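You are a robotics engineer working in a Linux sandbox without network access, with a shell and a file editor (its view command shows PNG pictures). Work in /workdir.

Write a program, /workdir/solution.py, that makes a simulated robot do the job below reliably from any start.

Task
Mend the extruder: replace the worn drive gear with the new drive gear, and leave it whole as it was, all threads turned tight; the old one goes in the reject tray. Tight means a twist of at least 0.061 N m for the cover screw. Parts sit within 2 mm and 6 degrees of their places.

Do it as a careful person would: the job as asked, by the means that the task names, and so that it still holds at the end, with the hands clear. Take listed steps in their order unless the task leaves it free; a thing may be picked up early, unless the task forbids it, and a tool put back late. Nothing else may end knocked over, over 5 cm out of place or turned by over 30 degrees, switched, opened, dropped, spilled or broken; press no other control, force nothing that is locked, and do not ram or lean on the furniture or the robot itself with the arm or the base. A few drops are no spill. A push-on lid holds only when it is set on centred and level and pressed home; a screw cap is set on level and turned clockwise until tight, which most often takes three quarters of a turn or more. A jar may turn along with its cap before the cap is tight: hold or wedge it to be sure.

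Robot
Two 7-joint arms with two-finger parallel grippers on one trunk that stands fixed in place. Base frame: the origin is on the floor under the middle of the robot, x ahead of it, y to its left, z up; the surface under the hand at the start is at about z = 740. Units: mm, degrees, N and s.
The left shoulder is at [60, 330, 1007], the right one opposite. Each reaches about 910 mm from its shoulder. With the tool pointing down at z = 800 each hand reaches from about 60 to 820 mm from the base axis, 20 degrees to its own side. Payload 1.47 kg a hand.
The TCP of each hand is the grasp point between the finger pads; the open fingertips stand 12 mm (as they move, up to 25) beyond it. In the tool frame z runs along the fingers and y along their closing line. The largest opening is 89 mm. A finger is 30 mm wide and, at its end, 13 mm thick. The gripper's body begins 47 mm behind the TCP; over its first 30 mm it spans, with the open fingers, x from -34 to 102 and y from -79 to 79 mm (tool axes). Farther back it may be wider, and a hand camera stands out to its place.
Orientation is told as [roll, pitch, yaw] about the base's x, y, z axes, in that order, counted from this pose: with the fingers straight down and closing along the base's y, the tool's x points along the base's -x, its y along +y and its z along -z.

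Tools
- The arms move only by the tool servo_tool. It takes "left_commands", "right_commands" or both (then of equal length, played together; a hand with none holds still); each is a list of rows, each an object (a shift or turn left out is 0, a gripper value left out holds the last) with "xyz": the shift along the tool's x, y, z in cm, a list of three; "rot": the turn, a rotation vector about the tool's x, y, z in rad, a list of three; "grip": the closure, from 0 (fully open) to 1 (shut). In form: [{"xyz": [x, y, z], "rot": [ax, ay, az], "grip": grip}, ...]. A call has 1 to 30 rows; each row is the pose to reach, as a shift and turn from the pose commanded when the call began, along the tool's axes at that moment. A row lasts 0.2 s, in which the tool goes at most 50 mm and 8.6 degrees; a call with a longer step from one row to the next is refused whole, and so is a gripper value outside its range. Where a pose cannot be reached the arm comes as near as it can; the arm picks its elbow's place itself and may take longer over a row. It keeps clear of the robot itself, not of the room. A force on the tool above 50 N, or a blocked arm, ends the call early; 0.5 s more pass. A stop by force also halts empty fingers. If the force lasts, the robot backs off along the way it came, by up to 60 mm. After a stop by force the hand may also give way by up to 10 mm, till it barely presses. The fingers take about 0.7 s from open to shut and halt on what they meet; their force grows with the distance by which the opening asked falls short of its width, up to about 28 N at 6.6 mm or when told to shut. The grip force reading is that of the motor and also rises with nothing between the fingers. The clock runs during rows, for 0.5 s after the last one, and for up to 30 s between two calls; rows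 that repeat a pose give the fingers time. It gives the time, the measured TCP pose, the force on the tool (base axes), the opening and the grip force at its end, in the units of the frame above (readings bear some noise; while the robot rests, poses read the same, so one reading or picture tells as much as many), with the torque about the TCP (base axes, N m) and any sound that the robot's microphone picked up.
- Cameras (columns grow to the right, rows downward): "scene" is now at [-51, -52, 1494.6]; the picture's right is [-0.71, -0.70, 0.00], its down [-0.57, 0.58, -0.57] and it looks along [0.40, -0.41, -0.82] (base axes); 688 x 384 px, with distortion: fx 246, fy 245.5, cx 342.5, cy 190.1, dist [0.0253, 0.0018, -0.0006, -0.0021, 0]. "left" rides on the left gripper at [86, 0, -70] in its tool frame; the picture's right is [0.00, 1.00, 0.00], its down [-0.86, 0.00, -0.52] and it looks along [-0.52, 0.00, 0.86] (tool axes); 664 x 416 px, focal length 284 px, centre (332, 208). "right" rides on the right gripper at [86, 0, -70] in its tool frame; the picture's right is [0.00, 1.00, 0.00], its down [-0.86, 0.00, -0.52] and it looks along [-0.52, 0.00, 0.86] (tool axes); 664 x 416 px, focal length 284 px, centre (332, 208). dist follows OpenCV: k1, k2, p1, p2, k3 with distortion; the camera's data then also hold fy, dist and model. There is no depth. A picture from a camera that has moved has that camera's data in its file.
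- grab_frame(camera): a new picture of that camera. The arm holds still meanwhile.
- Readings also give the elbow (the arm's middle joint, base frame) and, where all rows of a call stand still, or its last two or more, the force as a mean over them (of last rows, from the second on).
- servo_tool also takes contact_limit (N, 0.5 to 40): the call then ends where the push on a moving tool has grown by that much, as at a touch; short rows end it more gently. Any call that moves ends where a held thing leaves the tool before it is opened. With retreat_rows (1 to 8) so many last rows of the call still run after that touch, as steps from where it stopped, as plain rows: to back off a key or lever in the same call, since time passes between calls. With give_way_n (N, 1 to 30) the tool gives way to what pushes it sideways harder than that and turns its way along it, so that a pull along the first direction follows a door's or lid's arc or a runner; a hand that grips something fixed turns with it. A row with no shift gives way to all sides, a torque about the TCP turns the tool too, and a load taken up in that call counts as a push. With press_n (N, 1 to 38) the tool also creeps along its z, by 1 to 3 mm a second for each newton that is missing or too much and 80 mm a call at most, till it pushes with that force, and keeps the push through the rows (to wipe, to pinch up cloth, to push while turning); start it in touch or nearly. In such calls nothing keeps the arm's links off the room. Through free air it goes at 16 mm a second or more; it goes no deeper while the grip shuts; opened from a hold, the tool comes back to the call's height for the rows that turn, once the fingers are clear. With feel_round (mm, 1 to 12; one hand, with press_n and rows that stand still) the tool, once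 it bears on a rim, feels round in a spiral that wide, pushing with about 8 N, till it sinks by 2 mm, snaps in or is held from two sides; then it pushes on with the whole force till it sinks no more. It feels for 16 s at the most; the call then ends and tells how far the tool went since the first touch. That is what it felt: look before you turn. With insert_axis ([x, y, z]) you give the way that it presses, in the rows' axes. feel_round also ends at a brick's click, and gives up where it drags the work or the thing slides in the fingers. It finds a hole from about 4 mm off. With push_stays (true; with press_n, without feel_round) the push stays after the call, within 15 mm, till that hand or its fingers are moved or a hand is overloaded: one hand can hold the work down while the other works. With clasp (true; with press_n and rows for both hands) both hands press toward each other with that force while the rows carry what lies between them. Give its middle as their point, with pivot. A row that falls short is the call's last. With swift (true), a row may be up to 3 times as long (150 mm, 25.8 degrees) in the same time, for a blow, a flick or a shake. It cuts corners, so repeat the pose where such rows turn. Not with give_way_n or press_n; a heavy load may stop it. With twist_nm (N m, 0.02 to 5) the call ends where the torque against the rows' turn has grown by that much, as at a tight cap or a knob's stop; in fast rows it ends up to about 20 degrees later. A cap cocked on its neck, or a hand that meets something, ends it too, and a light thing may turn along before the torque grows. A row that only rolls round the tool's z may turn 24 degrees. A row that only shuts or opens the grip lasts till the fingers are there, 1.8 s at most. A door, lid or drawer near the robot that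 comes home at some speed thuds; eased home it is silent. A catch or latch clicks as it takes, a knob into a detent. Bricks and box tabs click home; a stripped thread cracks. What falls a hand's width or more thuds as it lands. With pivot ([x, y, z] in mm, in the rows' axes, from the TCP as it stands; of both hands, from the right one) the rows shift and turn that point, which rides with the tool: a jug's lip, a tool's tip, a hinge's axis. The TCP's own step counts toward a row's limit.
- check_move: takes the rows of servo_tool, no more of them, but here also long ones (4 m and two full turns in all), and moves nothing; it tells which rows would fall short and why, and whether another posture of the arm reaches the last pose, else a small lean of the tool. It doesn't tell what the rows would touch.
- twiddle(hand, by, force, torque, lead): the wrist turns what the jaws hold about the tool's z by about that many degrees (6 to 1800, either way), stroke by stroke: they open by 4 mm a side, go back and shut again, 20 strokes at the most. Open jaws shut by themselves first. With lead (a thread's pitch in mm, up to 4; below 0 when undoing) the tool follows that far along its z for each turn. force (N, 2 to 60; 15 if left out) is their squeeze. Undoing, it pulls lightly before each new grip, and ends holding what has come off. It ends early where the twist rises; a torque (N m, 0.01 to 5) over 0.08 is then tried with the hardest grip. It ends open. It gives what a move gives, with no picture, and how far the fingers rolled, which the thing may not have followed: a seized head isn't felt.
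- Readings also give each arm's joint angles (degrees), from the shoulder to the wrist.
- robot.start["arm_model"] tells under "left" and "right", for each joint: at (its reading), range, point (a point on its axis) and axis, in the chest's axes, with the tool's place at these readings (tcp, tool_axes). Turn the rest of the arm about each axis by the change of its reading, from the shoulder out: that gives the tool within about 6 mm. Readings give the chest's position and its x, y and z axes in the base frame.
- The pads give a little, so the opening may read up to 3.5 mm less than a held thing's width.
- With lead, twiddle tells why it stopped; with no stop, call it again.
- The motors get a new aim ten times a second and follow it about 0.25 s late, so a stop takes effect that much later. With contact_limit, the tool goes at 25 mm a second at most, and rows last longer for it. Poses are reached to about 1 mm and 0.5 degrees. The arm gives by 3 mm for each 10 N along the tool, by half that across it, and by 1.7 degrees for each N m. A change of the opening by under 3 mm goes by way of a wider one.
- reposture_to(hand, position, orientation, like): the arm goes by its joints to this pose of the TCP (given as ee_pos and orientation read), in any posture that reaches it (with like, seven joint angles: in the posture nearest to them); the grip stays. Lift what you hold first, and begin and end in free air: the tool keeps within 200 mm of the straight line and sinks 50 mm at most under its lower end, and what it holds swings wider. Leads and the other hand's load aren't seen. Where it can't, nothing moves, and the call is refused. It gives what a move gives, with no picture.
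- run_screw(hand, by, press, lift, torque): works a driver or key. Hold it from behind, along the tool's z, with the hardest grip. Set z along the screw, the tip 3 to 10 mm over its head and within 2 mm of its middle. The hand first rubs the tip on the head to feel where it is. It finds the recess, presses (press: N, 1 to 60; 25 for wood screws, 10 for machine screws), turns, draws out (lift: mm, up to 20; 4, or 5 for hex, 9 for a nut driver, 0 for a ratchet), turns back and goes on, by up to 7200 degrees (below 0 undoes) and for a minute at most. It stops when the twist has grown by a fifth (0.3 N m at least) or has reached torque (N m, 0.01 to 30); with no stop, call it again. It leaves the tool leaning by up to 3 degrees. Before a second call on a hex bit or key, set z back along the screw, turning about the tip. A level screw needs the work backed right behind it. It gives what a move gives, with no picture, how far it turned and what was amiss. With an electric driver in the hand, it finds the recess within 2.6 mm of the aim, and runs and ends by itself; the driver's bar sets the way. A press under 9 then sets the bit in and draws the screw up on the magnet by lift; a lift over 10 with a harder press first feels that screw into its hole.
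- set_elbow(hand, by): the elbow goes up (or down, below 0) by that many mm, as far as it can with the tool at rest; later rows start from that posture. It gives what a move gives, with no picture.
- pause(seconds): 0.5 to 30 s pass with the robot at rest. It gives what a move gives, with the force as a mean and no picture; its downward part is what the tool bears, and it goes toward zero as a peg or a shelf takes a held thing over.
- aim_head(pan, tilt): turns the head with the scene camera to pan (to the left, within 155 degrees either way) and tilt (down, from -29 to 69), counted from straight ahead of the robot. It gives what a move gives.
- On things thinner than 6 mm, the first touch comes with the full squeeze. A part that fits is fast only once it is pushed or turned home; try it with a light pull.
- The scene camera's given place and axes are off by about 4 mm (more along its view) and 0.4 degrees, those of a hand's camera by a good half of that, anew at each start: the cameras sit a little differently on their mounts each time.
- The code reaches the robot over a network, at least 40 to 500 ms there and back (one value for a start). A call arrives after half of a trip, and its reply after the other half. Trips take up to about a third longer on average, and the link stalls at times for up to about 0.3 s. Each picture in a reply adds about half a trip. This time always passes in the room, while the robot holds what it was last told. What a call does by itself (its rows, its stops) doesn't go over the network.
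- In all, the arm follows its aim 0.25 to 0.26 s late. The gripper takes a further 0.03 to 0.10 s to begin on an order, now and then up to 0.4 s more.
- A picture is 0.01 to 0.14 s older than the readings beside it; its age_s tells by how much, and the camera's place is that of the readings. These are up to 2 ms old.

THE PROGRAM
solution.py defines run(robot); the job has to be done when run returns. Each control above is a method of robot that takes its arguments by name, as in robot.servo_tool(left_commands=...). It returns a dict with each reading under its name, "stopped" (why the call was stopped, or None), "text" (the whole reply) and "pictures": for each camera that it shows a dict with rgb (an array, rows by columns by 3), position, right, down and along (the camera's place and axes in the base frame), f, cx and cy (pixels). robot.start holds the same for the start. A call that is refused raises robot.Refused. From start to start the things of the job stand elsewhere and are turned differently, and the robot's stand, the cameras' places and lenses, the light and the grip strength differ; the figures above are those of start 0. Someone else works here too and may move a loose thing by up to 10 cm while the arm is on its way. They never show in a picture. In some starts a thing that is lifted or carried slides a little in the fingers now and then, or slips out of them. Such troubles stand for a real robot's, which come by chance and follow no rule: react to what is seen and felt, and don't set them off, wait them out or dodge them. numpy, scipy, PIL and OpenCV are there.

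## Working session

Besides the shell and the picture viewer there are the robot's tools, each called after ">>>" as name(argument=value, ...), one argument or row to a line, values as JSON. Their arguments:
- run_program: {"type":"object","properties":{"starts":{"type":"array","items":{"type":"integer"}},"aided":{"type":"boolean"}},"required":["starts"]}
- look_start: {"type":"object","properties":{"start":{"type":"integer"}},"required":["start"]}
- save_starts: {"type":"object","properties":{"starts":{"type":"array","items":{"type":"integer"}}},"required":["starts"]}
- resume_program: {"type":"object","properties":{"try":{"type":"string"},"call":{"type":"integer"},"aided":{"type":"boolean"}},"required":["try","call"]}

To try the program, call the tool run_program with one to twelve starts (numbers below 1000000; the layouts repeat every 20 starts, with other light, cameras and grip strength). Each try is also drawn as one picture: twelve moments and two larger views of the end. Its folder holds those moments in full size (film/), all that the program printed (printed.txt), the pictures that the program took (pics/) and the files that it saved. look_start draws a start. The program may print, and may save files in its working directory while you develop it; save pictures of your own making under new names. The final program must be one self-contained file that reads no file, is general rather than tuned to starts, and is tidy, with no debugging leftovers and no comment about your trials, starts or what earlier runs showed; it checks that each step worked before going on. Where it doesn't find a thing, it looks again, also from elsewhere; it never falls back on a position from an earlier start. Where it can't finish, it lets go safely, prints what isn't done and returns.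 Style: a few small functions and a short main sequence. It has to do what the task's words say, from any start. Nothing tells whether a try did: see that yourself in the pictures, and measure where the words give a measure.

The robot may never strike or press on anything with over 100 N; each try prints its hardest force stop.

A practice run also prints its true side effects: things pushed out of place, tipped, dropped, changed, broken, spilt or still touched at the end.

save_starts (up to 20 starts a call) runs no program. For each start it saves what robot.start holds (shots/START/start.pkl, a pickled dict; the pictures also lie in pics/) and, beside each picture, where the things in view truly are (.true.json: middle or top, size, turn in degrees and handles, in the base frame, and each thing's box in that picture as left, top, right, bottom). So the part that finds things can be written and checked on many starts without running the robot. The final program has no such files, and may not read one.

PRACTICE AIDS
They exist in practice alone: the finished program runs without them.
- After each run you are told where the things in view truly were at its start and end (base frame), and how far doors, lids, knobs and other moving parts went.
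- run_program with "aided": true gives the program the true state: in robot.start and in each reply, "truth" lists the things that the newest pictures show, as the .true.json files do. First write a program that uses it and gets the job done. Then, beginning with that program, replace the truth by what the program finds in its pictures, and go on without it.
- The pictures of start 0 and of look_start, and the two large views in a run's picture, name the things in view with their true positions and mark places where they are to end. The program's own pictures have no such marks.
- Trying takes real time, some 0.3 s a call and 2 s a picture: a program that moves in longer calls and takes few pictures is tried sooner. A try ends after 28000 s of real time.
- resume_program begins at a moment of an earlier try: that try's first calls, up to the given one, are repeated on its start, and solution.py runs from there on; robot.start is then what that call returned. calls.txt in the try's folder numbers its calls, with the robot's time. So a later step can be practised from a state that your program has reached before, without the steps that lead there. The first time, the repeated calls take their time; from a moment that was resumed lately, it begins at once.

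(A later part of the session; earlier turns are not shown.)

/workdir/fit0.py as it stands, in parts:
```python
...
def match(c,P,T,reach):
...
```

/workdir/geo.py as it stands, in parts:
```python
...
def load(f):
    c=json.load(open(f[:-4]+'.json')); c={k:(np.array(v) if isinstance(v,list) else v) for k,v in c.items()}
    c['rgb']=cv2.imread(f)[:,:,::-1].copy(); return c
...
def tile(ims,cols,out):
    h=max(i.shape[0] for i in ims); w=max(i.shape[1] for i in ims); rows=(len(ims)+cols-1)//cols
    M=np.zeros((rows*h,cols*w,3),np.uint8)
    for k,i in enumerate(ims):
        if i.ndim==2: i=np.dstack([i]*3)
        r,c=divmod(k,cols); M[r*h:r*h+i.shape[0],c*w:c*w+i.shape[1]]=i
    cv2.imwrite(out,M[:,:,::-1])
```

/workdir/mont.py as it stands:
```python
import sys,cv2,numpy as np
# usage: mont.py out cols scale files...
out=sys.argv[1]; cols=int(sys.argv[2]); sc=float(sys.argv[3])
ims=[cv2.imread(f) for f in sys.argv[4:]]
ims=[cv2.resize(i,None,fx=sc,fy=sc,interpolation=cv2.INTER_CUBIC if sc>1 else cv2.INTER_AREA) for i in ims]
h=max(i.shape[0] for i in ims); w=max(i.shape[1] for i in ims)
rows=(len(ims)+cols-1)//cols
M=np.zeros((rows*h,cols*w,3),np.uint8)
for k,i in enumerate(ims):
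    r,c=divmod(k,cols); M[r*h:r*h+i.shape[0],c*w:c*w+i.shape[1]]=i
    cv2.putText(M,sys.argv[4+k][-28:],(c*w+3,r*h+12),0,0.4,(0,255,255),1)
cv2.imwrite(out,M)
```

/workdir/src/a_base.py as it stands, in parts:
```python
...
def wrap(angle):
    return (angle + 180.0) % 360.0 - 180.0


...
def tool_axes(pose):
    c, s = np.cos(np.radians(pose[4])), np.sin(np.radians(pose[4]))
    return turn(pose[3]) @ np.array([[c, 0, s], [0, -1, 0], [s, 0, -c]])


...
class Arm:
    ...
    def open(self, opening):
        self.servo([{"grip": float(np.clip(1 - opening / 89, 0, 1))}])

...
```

```bash
cd /workdir && cat > emu.py <<'EOF'
import re,glob,pickle,numpy as np,sys
exec(open('src/a_base.py').read())
np.set_printoptions(suppress=True,linewidth=200,precision=1)
def fk(m,q):
    R=np.eye(3); t=np.array([0,0,1007.]); A=[];P=[]
    rots=Rotation.from_rotvec(m['axis']*np.radians(q-m['at'])[:,None]).as_matrix()
    for p,a,r in zip(m['point'],m['axis'],rots):
        A.append(R@a); P.append(R@p+t); t=t+R@(p-r@p); R=R@r
    return R@m['tcp']+t,R@m['tool_axes'].T,np.array(A),np.array(P)
def step(m,q,pose,k,marg,L,pw):
    p,R,A,P=fk(m,q)
    J=np.vstack([np.cross(A,p-P).T/L,A.T]); e=np.r_[(pose[:3]-p)/L,Rotation.from_matrix(tool_axes(pose)@R.T).as_rotvec()]
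    Ji=J.T@np.linalg.inv(J@J.T+1e-4*np.eye(6))
    lo,hi=m['range'].T
    g=np.maximum(0,1-(q-lo)/marg)**pw-np.maximum(0,1-(hi-q)/marg)**pw
    return np.clip(q+np.degrees(Ji@e)+k*(g-Ji@J@g),lo,hi)
D=[]
for f in sorted(glob.glob('runs/021_start*/printed.txt')):
    s=int(re.search(r'start(\d+)',f)[1]); d=pickle.load(open(f'shots/{s}/start.pkl','rb'))
    M={h:{k:np.array(v,float) for k,v in d['arm_model'][h].items()} for h in('left','right')}
    last={h:(M[h]['at'],np.r_[d[h+'_ee_pos'],180,0]) for h in M}
    for l in open(f):
        r=re.match(r'(left|right) \[(.*?)\] .* done (\w+) J \[(.*?)\] elbow \[(.*?)\]',l)
        if not r: continue
        h=r[1]; pose=np.array(r[2].split(),float); q=np.array(r[4].split(','),float)
        if r[3]=='True' and last[h]: D.append((M[h],last[h],q,pose,np.array(r[5].split(','),float)))
        last[h]=(q,pose) if r[3]=='True' else None
def run(k,marg,L,pw,show=False):
    E=[]
    for m,(q,p0),q1,p1,el in D:
        best=[]
        for w in((0,) if abs(wrap(p1[3]-p0[3]))<150 else (0,-360*np.sign(wrap(p1[3]-p0[3])))):
            g=p1.copy(); g[3]=p0[3]+wrap(g[3]-p0[3])+w
            n=int(max(np.linalg.norm((g-p0)[:3])/40,np.linalg.norm((g-p0)[3:])/7.5))+1
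            x=q.copy()
            for ps in np.linspace(p0,g,2*n+1)[1:]: x=step(m,x,ps,k,marg,L,pw)
            best.append((np.abs(x-q1).max(),x))
        e,x=min(best,key=lambda b:b[0]); E.append(e)
        if show and e>12: print(p0,p1,'\n   ',q,'\n   ',q1,'\n   ',x)
    return np.percentile(E,[50,75,90,97])
if __name__=='__main__':
    m,_,q,pose,el=D[3]; p,R,A,P=fk(m,q); print(p,pose,el,P[3])
    for a in((0,35,300,1),(3,35,300,1),(10,35,300,1),(20,35,300,1),(10,45,300,1),(10,45,300,2),(30,45,300,2),(60,40,300,2)): print(a,run(*a))
EOF
python emu.py
```

```text
[ 330.6  290.  1080.3] [ 330.  290. 1080.  -10.   15.] [-127.3  190.2 1195. ] [-125.6  192.3 1194.6]
(0, 35, 300, 1) [ 0.6  0.9  2.  27.6]
(3, 35, 300, 1) [ 0.7  1.3  2.4 26. ]
(10, 35, 300, 1) [ 0.9  2.   6.1 26. ]
(20, 35, 300, 1) [ 1.   2.9 10.9 30.3]
(10, 45, 300, 1) [ 1.1  3.   9.  27.4]
(10, 45, 300, 2) [ 0.9  1.9  4.8 24.8]
(30, 45, 300, 2) [ 1.1  3.2 12.6 31. ]
(60, 40, 300, 2) [ 1.2  4.5 17.5 37.1]
```

```bash
cd /workdir && python mont.py v/a.png 4 0.62 $(for s in 0 3 7 8 9 13; do ls runs/021_start$s/pics/*.png | head -4; done)
```

```text
(no output)
```

View /workdir/v/a.png

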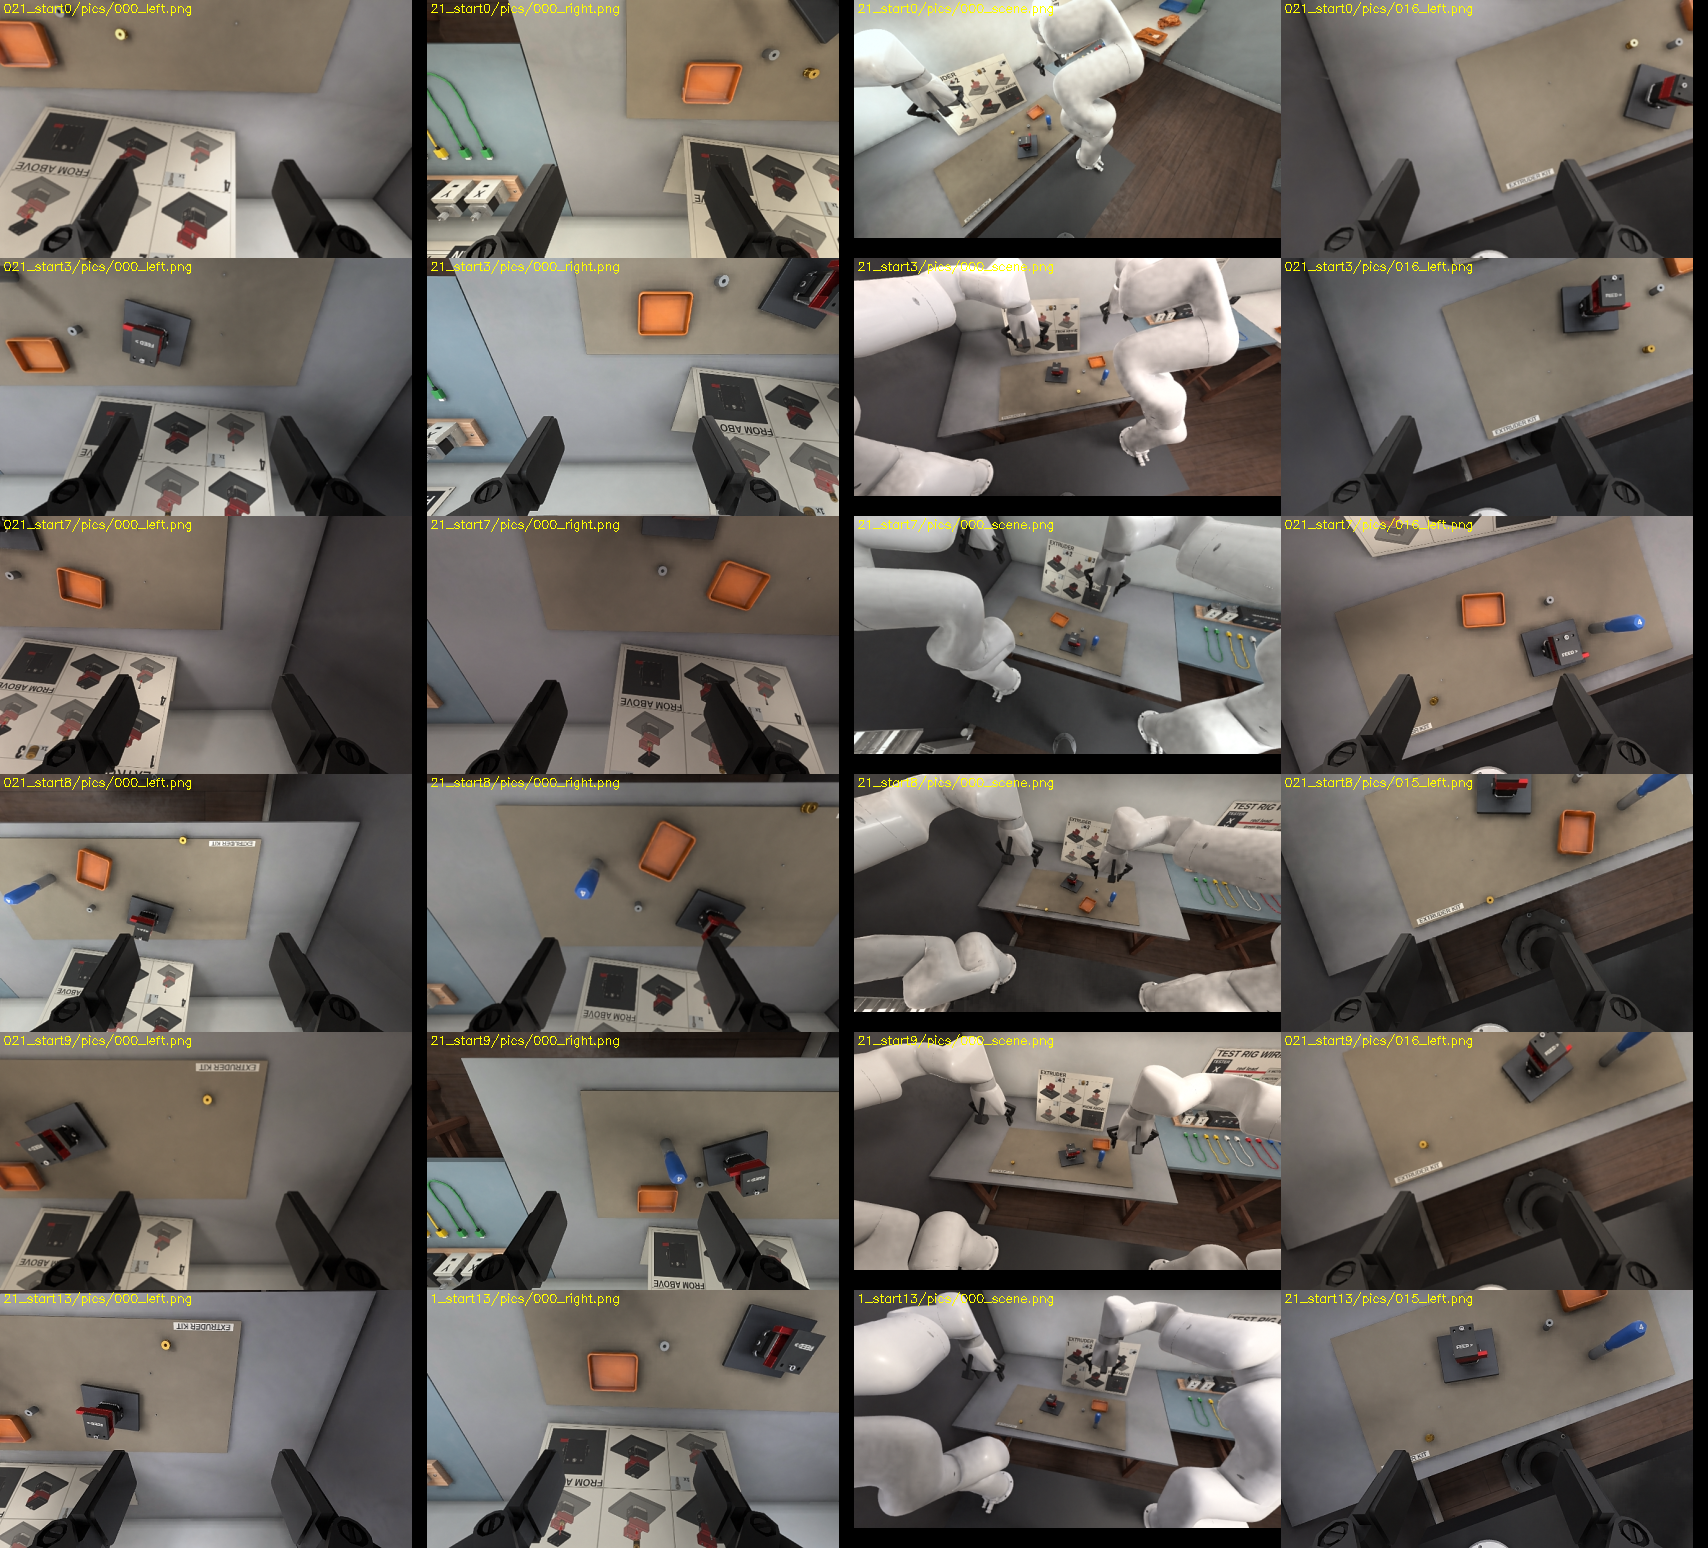

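```bash
cd /workdir && cat > t2.py <<'EOF'
import pickle,glob,numpy as np,cv2
from geo import tile
ims=[]
for f in ['runs/021_start0/02_survey.pkl','runs/021_start13/03_survey.pkl']:
    d=pickle.load(open(f,'rb')); im=d['pic']['rgb']; print(d['opening'])
    im=(255*(im/255.)**0.6).astype('u1')
    for x0 in(40,424):
        c=cv2.resize(im[220:416,x0:x0+200],None,fx=4,fy=4,interpolation=cv2.INTER_CUBIC)
        for u in range((x0+19)//20*20,x0+200,20): cv2.putText(c,str(u),(int((u-x0+.5)*4),12),0,.4,(0,255,0)); cv2.line(c,(int((u-x0+.5)*4),0),(int((u-x0+.5)*4),20),(0,255,0))
        for v in range(240,416,20): cv2.putText(c,str(v),(0,int((v-220+.5)*4)),0,.4,(0,255,0)); cv2.line(c,(0,int((v-220+.5)*4)),(30,int((v-220+.5)*4)),(0,255,0))
        ims.append(c)
tile(ims,2,'v/a.png')
EOF
python t2.py
```

```text
89.0
88.7
```

View /workdir/v/a.png

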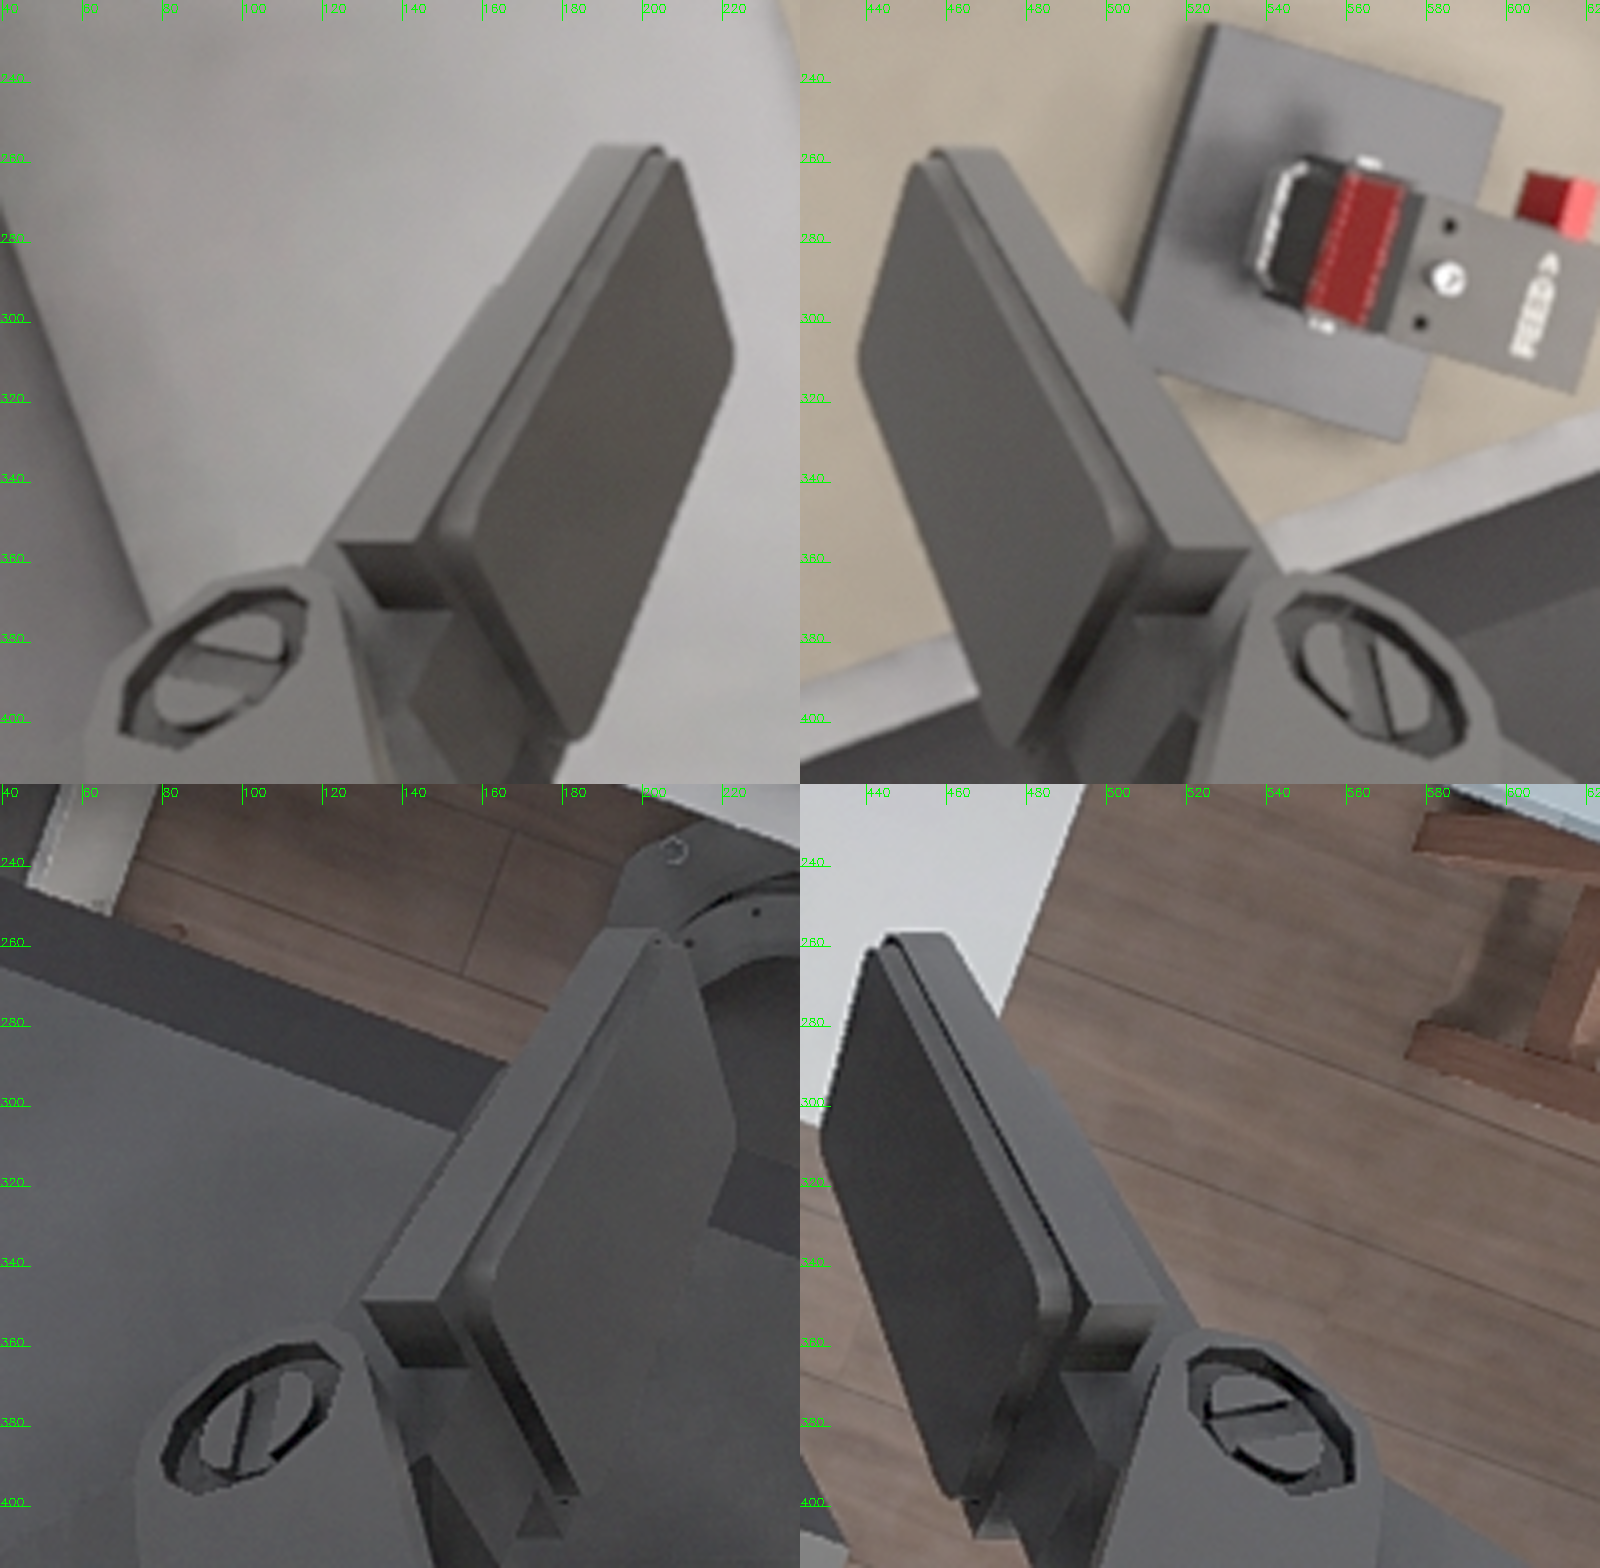

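```bash
cd /workdir && ls && cat src/a_base.py
```

```text
emu.py
ex1.py
ex10.py
ex11.py
ex12.py
ex13.py
ex14.py
ex15.py
ex16.py
ex17.py
ex2.py
ex20.py
ex3.py
ex4.py
ex5.py
ex6.py
ex7.py
ex8.py
ex9.py
fit0.py
fit1.py
fit2.py
geo.py
lib0.py
mont.py
pics
runs
shots
solution.py
src
start0
t1.py
t2.py
tab.py
v
"""Swap the extruder's worn drive gear for the new one.

A thing's place is (x, y, z of its underside, yaw). A hand's pose is (x, y, z, heading, lean):
the heading points to the camera's side of the gripper, and the fingers lean towards it.
Units: mm, degrees, N.
"""
import cv2
import numpy as np
from scipy.spatial.transform import Rotation


class Stuck(Exception):
    """The job cannot go on."""


# ------------------------------------------------------------------ geometry

def wrap(angle):
    return (angle + 180.0) % 360.0 - 180.0


def bearing(vector):
    return np.degrees(np.arctan2(vector[1], vector[0]))


def turn(yaw):
    c, s = np.cos(np.radians(yaw)), np.sin(np.radians(yaw))
    return np.array([[c, -s, 0], [s, c, 0], [0, 0, 1.0]])


def tool_axes(pose):
    c, s = np.cos(np.radians(pose[4])), np.sin(np.radians(pose[4]))
    return turn(pose[3]) @ np.array([[c, 0, s], [0, -1, 0], [s, 0, -c]])


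def to_base(place, points):
    return np.asarray(points, float) @ turn(place[3]).T + place[:3]


def to_local(place, points):
    return (np.asarray(points, float) - place[:3]) @ turn(place[3])


def raised(pose, by):
    return np.asarray(pose, float) + [0, 0, by, 0, 0]


def pose_at(point, heading, lean=0.0, ahead=0.0, up=0.0):
    return np.r_[point[:3] + turn(heading) @ [ahead, 0, up], heading, lean]


def box_points(boxes, spacing=10.0):
    """Points on the faces of boxes (x0, x1, y0, y1, z0, z1)."""
    points = []
    for box in boxes:
        ticks = [np.linspace(a, b, 2 + int((b - a) / spacing)) for a, b in np.reshape(box, (3, 2))]
        grid = np.stack(np.meshgrid(*ticks), -1).reshape(-1, 3)
        points.append(grid[np.any((grid == box[0::2]) | (grid == box[1::2]), axis=1)])
    return np.vstack(points)


def box_distance(points, boxes):
    """The least distance from the points to the boxes; below 0 inside one."""
    boxes = np.asarray(boxes, float)
    gap = np.maximum(boxes[:, 0::2] - points[:, None], points[:, None] - boxes[:, 1::2])
    return (np.linalg.norm(np.maximum(gap, 0), axis=2) + np.minimum(gap.max(2), 0)).min()


# ------------------------------------------------------------------ the hands

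def tip_reach(opening):
    """How far the fingertips stand beyond the TCP."""
    return np.interp(opening, [0, 8, 18, 27, 40, 53, 71, 89], [24.3, 24.9, 25.3, 25.1, 24.2, 22.2, 18.6, 12.3])


def finger_boxes(opening):
    half, tip = opening / 2, tip_reach(opening)
    one = [(-15, 15, half, half + 13, tip - 35, tip), (-17, 17, half, half + 35, -77, tip - 35)]
    return one + [(x0, x1, -y1, -y0, z0, z1) for x0, x1, y0, y1, z0, z1 in one]


BODY_BOXES = [(-36, 36, -60, 60, -150, -47), (36, 104, -28, 28, -110, -47), (-50, 50, -50, 50, -300, -150)]


def hand_points(opening):
    return np.vstack([box_points(finger_boxes(opening), 8), box_points(BODY_BOXES, 18)])


class Arm:
    """One arm with its newest readings."""

    def __init__(self, robot, side):
        self.robot, self.side = robot, side
        self.sign = 1 if side == "left" else -1
        self.shoulder = np.array(robot.start["chest position"]) + [60, 330 * self.sign, 0]
        self.rest = np.array([330, 290 * self.sign, 1080, -10 * self.sign, 15.0])
        self.note(robot.start)

    def note(self, reply):
        self.reply = reply
        self.position = np.array(reply[self.side + "_ee_pos"], float)
        rotation = Rotation.from_euler("xyz", reply[self.side + "_orientation"], degrees=True)
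        self.axes = rotation.as_matrix() * [-1, 1, -1]
        self.opening = reply[self.side + "_width"]
        self.aim = self.position
        return reply

    @property
    def pose(self):
        heading = bearing(self.axes[:, 1]) + 90
        lean = np.degrees(np.arctan2(self.axes[2, 0], -self.axes[2, 2]))
        return np.r_[self.position, heading, lean]

    def servo(self, rows, **options):
        return self.note(self.robot.servo_tool(**{self.side + "_commands": rows}, **options))

    def row(self, pose):
        return {"xyz": ((pose[:3] - self.aim) @ self.axes / 10).tolist(),
                "rot": Rotation.from_matrix(self.axes.T @ tool_axes(pose)).as_rotvec().tolist()}

    def follow(self, start, goal, step=40.0, **options):
        """Go along a straight line. Returns False if the arm was stopped."""
        count = int(max(np.linalg.norm((goal - start)[:3]) / step, np.linalg.norm((goal - start)[3:]) / 7.5)) + 1
        path = np.linspace(start, goal, count + 1)[1:]
        for part in np.array_split(path, (count + 21) // 22):
            if self.servo([self.row(pose) for pose in part], **options)["stopped"]:
                return False
            if np.linalg.norm(self.position - part[-1, :3]) > 15:
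                return False
            self.aim = (self.position + part[-1, :3]) / 2
        return True

    def move(self, goal, step=40.0, **options):
        start, goal = self.pose, np.array(goal, float)
        goal[3] = start[3] + wrap(goal[3] - start[3])
        return self.follow(start, goal, step, **options)

    def settle(self, goal, within=0.6):
        for _ in range(5):
            self.move(goal, step=10)
            if np.linalg.norm(self.position - goal[:3]) < within:
                break

    def feel(self, goal, force=3.0, step=1.5):
        """Go slowly towards the goal. Returns True if something was met on the way."""
        return not self.move(goal, step=step, contact_limit=force)

    def press(self, force, **options):
        down = (self.axes.T @ [0, 0, -1.0]).tolist()
        return self.servo([{}] * 6, press_n=force, insert_axis=down, **options)

    def open(self, opening):
        self.servo([{"grip": float(np.clip(1 - opening / 89, 0, 1))}])

    def shut(self):
        self.open(0)

    def wrist(self, pose):
        """From the shoulder to the wrist, and the roll of the last joint, at a pose."""
        along = tool_axes(pose)[:, 2]
        out = pose[:3] - 247 * along - self.shoulder
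        across = out - (out @ along) * along
        return out - 76 * across / np.linalg.norm(across), wrap(pose[3] - bearing(pose[:3] - self.shoulder))

    def ease(self, pose):
        """How well a pose suits the arm: 1 is comfortable, below 0 probably out of reach."""
        out, roll = self.wrist(pose)
        reach = np.linalg.norm(out)
        return min(1.0, (645 - reach) / 90, (reach - 190) / 110, (215 - abs(roll)) / 100, (130 - out[1] * self.sign) / 90)

    def unwound(self, poses):
        """The path from here through the poses, its headings counted so that the wrist avoids its stop."""
        path = [self.pose]
        joint = self.reply[self.side + "_joint angles"][6] * self.sign
        roll = joint + wrap(self.wrist(path[0])[1] - joint)
        for pose in poses:
            pose, last = np.array(pose, float), path[-1]
            change = wrap(pose[3] - last[3])
            roll += change - wrap(bearing(pose[:3] - self.shoulder) - bearing(last[:3] - self.shoulder))
            if abs(roll) > 195 and abs(change) > 10:
                change, roll = change - 360 * np.sign(roll), roll - 360 * np.sign(roll)
            pose[3] = last[3] + change
            path.append(pose)
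        return path

    def reaches(self, poses):
        path, rows = self.unwound(poses), []
        for start, goal in zip(path, path[1:]):
            count = int(abs(goal[3] - start[3]) / 70) + 1
            rows += [self.row(pose) for pose in np.linspace(start, goal, count + 1)[1:]]
        try:
            return "fall short" not in self.robot.check_move(**{self.side + "_commands": rows})["text"]
        except self.robot.Refused:
            return False
```

```bash
cd /workdir && cat emu.py && cat ex20.py && cat geo.py && cat mont.py
```

```text
import re,glob,pickle,numpy as np,sys
exec(open('src/a_base.py').read())
np.set_printoptions(suppress=True,linewidth=200,precision=1)
def fk(m,q):
    R=np.eye(3); t=np.array([0,0,1007.]); A=[];P=[]
    rots=Rotation.from_rotvec(m['axis']*np.radians(q-m['at'])[:,None]).as_matrix()
    for p,a,r in zip(m['point'],m['axis'],rots):
        A.append(R@a); P.append(R@p+t); t=t+R@(p-r@p); R=R@r
    return R@m['tcp']+t,R@m['tool_axes'].T,np.array(A),np.array(P)
def step(m,q,pose,k,marg,L,pw):
    p,R,A,P=fk(m,q)
    J=np.vstack([np.cross(A,p-P).T/L,A.T]); e=np.r_[(pose[:3]-p)/L,Rotation.from_matrix(tool_axes(pose)@R.T).as_rotvec()]
    Ji=J.T@np.linalg.inv(J@J.T+1e-4*np.eye(6))
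    lo,hi=m['range'].T
    g=np.maximum(0,1-(q-lo)/marg)**pw-np.maximum(0,1-(hi-q)/marg)**pw
    return np.clip(q+np.degrees(Ji@e)+k*(g-Ji@J@g),lo,hi)
D=[]
for f in sorted(glob.glob('runs/021_start*/printed.txt')):
    s=int(re.search(r'start(\d+)',f)[1]); d=pickle.load(open(f'shots/{s}/start.pkl','rb'))
    M={h:{k:np.array(v,float) for k,v in d['arm_model'][h].items()} for h in('left','right')}
    last={h:(M[h]['at'],np.r_[d[h+'_ee_pos'],180,0]) for h in M}
    for l in open(f):
        r=re.match(r'(left|right) \[(.*?)\] .* done (\w+) J \[(.*?)\] elbow \[(.*?)\]',l)
        if not r: continue
        h=r[1]; pose=np.array(r[2].split(),float); q=np.array(r[4].split(','),float)
        if r[3]=='True' and last[h]: D.append((M[h],last[h],q,pose,np.array(r[5].split(','),float)))
        last[h]=(q,pose) if r[3]=='True' else None
def run(k,marg,L,pw,show=False):
    E=[]
    for m,(q,p0),q1,p1,el in D:
        best=[]
        for w in((0,) if abs(wrap(p1[3]-p0[3]))<150 else (0,-360*np.sign(wrap(p1[3]-p0[3])))):
            g=p1.copy(); g[3]=p0[3]+wrap(g[3]-p0[3])+w
            n=int(max(np.linalg.norm((g-p0)[:3])/40,np.linalg.norm((g-p0)[3:])/7.5))+1
            x=q.copy()
            for ps in np.linspace(p0,g,2*n+1)[1:]: x=step(m,x,ps,k,marg,L,pw)
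            best.append((np.abs(x-q1).max(),x))
        e,x=min(best,key=lambda b:b[0]); E.append(e)
        if show and e>12: print(p0,p1,'\n   ',q,'\n   ',q1,'\n   ',x)
    return np.percentile(E,[50,75,90,97])
if __name__=='__main__':
    m,_,q,pose,el=D[3]; p,R,A,P=fk(m,q); print(p,pose,el,P[3])
    for a in((0,35,300,1),(3,35,300,1),(10,35,300,1),(20,35,300,1),(10,45,300,1),(10,45,300,2),(30,45,300,2),(60,40,300,2)): print(a,run(*a))

import pickle
def run(robot):
    arms={s:Arm(robot,s) for s in('left','right')}
    T={t['name']:t for t in robot.start['truth']}
    n=[0]
    def snap(a,tag):
        r=robot.grab_frame(camera=a.side)
        for t in r['truth']: T[t['name']]=t
        n[0]+=1
        pickle.dump(dict(pic=r['pictures'][a.side],side=a.side,position=a.position,axes=a.axes,opening=a.opening,truth=r['truth'],all=dict(T)),open(f'{n[0]:02d}_{tag}.pkl','wb'))
    def go(a,*poses):
        ok=a.reaches(poses); path=a.unwound(poses)
        for s,g in zip(path,path[1:]):
            d=a.follow(s,g)
        print(a.side,np.round(poses[-1]),'ease',round(a.ease(np.array(poses[-1],float)),2),'reach',ok,'done',d,'J',a.reply[a.side+'_joint angles'],'elbow',a.reply[a.side+'_elbow'],a.reply['stopped'])
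    for a in sorted(arms.values(),key=lambda a:-a.sign*a.position[1]):
        p=a.pose; q=a.rest.copy(); q[3]=p[3]; q[4]=0
        go(a,q); go(a,a.rest)
    for a in arms.values():
        for x,y in((350,230),(480,110)):
            go(a,[x,y*a.sign,1040,-20*a.sign,31]); snap(a,'survey')
        go(a,a.rest)
    E=np.r_[T['extruder']['centre'][:2],748,T['extruder']['yaw']]
    a=arms['left' if E[1]>0 else 'right']; psi=E[3]+90
    az=bearing(E[:3]-a.shoulder)
    go(a,pose_at(E,az,31,-40,170)); snap(a,'over')
    S=to_base(E,[0,21,81])
    go(a,pose_at(S,psi,0,0,80)); snap(a,'screw')
    a.open(18); go(a,pose_at(S,psi,0,0,45)); snap(a,'screw')
    a.open(89)
    go(a,pose_at(S,psi,45,-30,90)); snap(a,'lean')
    for name,up in(('new drive gear',60),('reject tray',70)):
        G=np.r_[T[name]['centre'][:2],748,0]
        b=arms['left' if G[1]>0 else 'right']
        if b is not a: go(a,raised(a.pose,60),a.rest); a=b
        az=bearing(G[:3]-a.shoulder)
        go(a,pose_at(G,az,31,-40,170)); snap(a,'over_'+name[:3])
import numpy as np, json, cv2, glob, pickle
def load(f):
    c=json.load(open(f[:-4]+'.json')); c={k:(np.array(v) if isinstance(v,list) else v) for k,v in c.items()}
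    c['rgb']=cv2.imread(f)[:,:,::-1].copy(); return c
def ray(c,u,v):
    d=c['along']+c['right']*(u-c['cx'])/c['f']+c['down']*(v-c['cy'])/c['f']; return d/np.linalg.norm(d)
def onz(c,u,v,z):
    d=ray(c,u,v); return c['position']+d*(z-c['position'][2])/d[2]
def proj(c,P):
    d=np.asarray(P,float)-c['position']; z=d@c['along']
    return np.stack([c['cx']+c['f']*(d@c['right'])/z,c['cy']+c['f']*(d@c['down'])/z],-1)
def tri(obs):
    A=np.zeros((3,3));b=np.zeros(3)
    for c,u,v in obs:
        d=ray(c,u,v);M=np.eye(3)-np.outer(d,d);A+=M;b+=M@c['position']
    P=np.linalg.solve(A,b); return P,[np.round(proj(c,P)-[u,v],1) for c,u,v in obs]
def ortho(c,centre,yaw,z,half=40,ppm=8):
    # picture: right = local x (yaw), up = local y
    n=int(2*half*ppm); a=(np.arange(n)+.5)/ppm-half
    X,Y=np.meshgrid(a,-a); t=np.radians(yaw)
    P=np.stack([centre[0]+X*np.cos(t)-Y*np.sin(t),centre[1]+X*np.sin(t)+Y*np.cos(t),X*0+z],-1)
    uv=proj(c,P).astype(np.float32)
    return cv2.remap(c['rgb'],uv[...,0],uv[...,1],cv2.INTER_CUBIC)
def grid(im,half,ppm,step=10):
    im=im.copy()
    for k in range(-int(half//step)*step,int(half)+1,step):
        p=int(round((k+half)*ppm))
        for q in range(-int(half//step)*step,int(half)+1,step):
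            cv2.drawMarker(im,(p,int(round((q+half)*ppm))),(0,255,0),cv2.MARKER_CROSS,6,1)
    return im
def tile(ims,cols,out):
    h=max(i.shape[0] for i in ims); w=max(i.shape[1] for i in ims); rows=(len(ims)+cols-1)//cols
    M=np.zeros((rows*h,cols*w,3),np.uint8)
    for k,i in enumerate(ims):
        if i.ndim==2: i=np.dstack([i]*3)
        r,c=divmod(k,cols); M[r*h:r*h+i.shape[0],c*w:c*w+i.shape[1]]=i
    cv2.imwrite(out,M[:,:,::-1])
import sys,cv2,numpy as np
# usage: mont.py out cols scale files...
out=sys.argv[1]; cols=int(sys.argv[2]); sc=float(sys.argv[3])
ims=[cv2.imread(f) for f in sys.argv[4:]]
ims=[cv2.resize(i,None,fx=sc,fy=sc,interpolation=cv2.INTER_CUBIC if sc>1 else cv2.INTER_AREA) for i in ims]
h=max(i.shape[0] for i in ims); w=max(i.shape[1] for i in ims)
rows=(len(ims)+cols-1)//cols
M=np.zeros((rows*h,cols*w,3),np.uint8)
for k,i in enumerate(ims):
    r,c=divmod(k,cols); M[r*h:r*h+i.shape[0],c*w:c*w+i.shape[1]]=i
    cv2.putText(M,sys.argv[4+k][-28:],(c*w+3,r*h+12),0,0.4,(0,255,255),1)
cv2.imwrite(out,M)
```

```bash
cd /workdir && cat fit1.py; ls runs/021_start0; ls shots/0; cat shots/0/pics/000_scene.true.json | head -80
```

```text
from fit0 import *
import sys
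np.set_printoptions(suppress=True,linewidth=200)
def projd(c,P,m):
    c=corr(c,m[:7]); d=P-c['position']; z=d@c['along']; x=(d@c['right'])/z; y=(d@c['down'])/z
    k=1+m[7]/100*(x*x+y*y)
    return np.c_[c['cx']+m[8]+c['f']*x*k,c['cy']+m[9]+c['f']*y*k]
def model(D,eye):
    E=[rect(-D['bx'],D['bx'],D['b0'],D['b1'],D['bz'],(20,8)),
      rect(D['lx0'],D['lx1'],D['l0'],D['l1'],D['lz'],(28,4)),ring(0,D['hy'],D['bz'],D['hr'],10),ring(D['gx'],D['gy'],D['gz'],D['gr'],24)]
    px,py,pz=D['px'],D['py'],D['pz']
    for a,b,vis in(((-px,-py),(px,-py),eye[1]<-50),((-px,py),(px,py),eye[1]>50),((-px,-py),(-px,py),eye[0]<-60),((px,-py),(px,py),eye[0]>60)):
        z=0 if vis else pz
        E.append(seg((*a,z),(*b,z),25))
    boxes=[(-25,25,-21,21,9,48),(-21,21,-26,29,48,56),(-21,21,13,29,56,72),(-21,38,-26,-18.5,56,71.5),(-16.5,-12.5,19,23,73,77),(12.5,16.5,19,23,73,77)]
    return np.vstack(E),boxes
D0.update(b1=29.3)
for mode in('cam','tcp'):
  for lens in (0,1):
    cs=[]
    for f in sorted(glob.glob('runs/007_start2/*open.pkl')):
        c,t,d=pickle.load(open(f,'rb')); c['img']=c['rgb'].astype(np.float32)
        if mode=='tcp':
            r,p,y=d['right_orientation']; R=rot(y,p,r)
            c['position']=np.array(d['right_ee_pos'])+R@[85.7,0,-70]; c['along']=R@[-.5175,0,.8557]; c['right']=R@[0,1,0]; c['down']=np.cross(c['along'],c['right'])
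        cs.append(c)
    keys=list(D0); x=np.r_[437.4,26,748,-64,-1.4,1.9,-1,np.zeros(7),[D0[k] for k in keys]]; x0=x.copy()
    eyes=[place(np.zeros((1,6)),x[:4])[2].T@(c['position']-x[:3]) for c in cs]
    for it,reach in enumerate((4,3,3,2,2,2,1.5)):
        D=dict(zip(keys,x[14:])); M=[]
        for c,e in zip(cs,eyes):
            E,boxes=model(D,e)
            cc=corr(c,x[4:11]); P,T,R=place(E,x[:4]); q,n,ok=match(cc,P,T,reach)
            ok&=~hidden(E[:,:3],e,boxes); M.append((q,n,ok))
        def res(x):
            D=dict(zip(keys,x[14:]))
            o=[((projd(c,place(model(D,e)[0],x[:4])[0],x[4:14])-q)*n).sum(1)[ok] for c,e,(q,n,ok) in zip(cs,eyes,M)]
            return np.concatenate(o)
        w=np.full(len(keys),3 if it<2 else .05)
        for k in('bz','px','py'): w[keys.index(k)]=100
        wl=np.array([.1,.1,100,100]) if lens else np.full(4,100)
        def f(x):
            r=res(x); sc=reach/4
            return np.r_[np.sign(r)*sc*np.sqrt(np.log1p((r/sc)**2)),(x[14:]-x0[14:])*w,x[4:7]*.1,x[7:10]*1,x[10:14]*wl]
        x=least_squares(f,x,max_nfev=15).x
    r=res(x)
    print(mode,lens,np.round(x[:14],2),'n',len(r),'med',np.median(abs(r)),'rms',np.sqrt(np.mean(r**2)))
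    print({k:round(float(v),2) for k,v in zip(keys,x[14:])})
    for c,e,(q,n,ok) in zip(cs,eyes,M):
        E,_=model(dict(zip(keys,x[14:])),e)
        f=lambda p:((projd(c,place(E,np.r_[p[0],p[1],x[2],p[2]])[0],x[4:14])-q)*n).sum(1)[ok]
        s=least_squares(f,x[[0,1,3]],loss='cauchy',f_scale=.5); print('   single',np.round(s.x-x[[0,1,3]],2),round(np.median(abs(s.fun)),2))
01_survey.pkl
02_survey.pkl
03_survey.pkl
04_survey.pkl
05_over.pkl
06_screw.pkl
07_screw.pkl
08_lean.pkl
09_over_new.pkl
10_over_rej.pkl
calls.txt
film
film.png
pics
printed.txt
solution.py
pics
start.pkl
{"time_s": 0.0, "things": [{"name": "extruder", "centre": [323.0, -150.0, 786.0], "size": [120.0, 100.0, 77.0], "yaw": -37.0, "tilt": 0, "foot_top_z": [748.0, 825.0], "box": [264, 215, 296, 256]}, {"name": "extruder cover", "centre": [324.0, -148.0, 824.0], "size": [42.0, 55.0, 9.0], "yaw": -37.0, "tilt": 0, "foot_top_z": [820.0, 829.0], "box": [265, 218, 284, 234]}, {"name": "new drive gear", "centre": [447.0, -142.0, 755.0], "size": [16.0, 16.0, 15.0], "yaw": -79.0, "tilt": 0, "foot_top_z": [748.0, 763.0], "box": [253, 211, 259, 217]}, {"name": "reject", "top": [464.0, -318.0, 752.0], "size": [84.0, 64.0], "yaw": -91.0}, {"name": "hex screwdriver", "centre": [324.0, -306.0, 809.0], "size": [27.0, 23.0, 118.0], "yaw": -91.0, "tilt": 0, "foot_top_z": [750.0, 868.0], "box": [309, 185, 318, 201]}, {"name": "reject tray", "centre": [464.0, -318.0, 759.0], "size": [90.0, 70.0, 22.0], "yaw": -91.0, "tilt": 0, "foot_top_z": [748.0, 770.0], "box": [278, 168, 308, 194]}, {"name": "extruder leaflet", "centre": [713.0, -151.0, 873.0], "size": [420.0, 193.0, 265.0], "yaw": -99.0, "tilt": 0, "foot_top_z": [740.0, 1005.0], "box": [133, 84, 279, 219]}, {"name": "extruder kit board", "centre": [388.0, -117.0, 770.0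], "size": [700.0, 320.0, 60.0], "yaw": -91.0, "tilt": 0, "foot_top_z": [740.0, 800.0], "box": [126, 151, 349, 368]}]}
```

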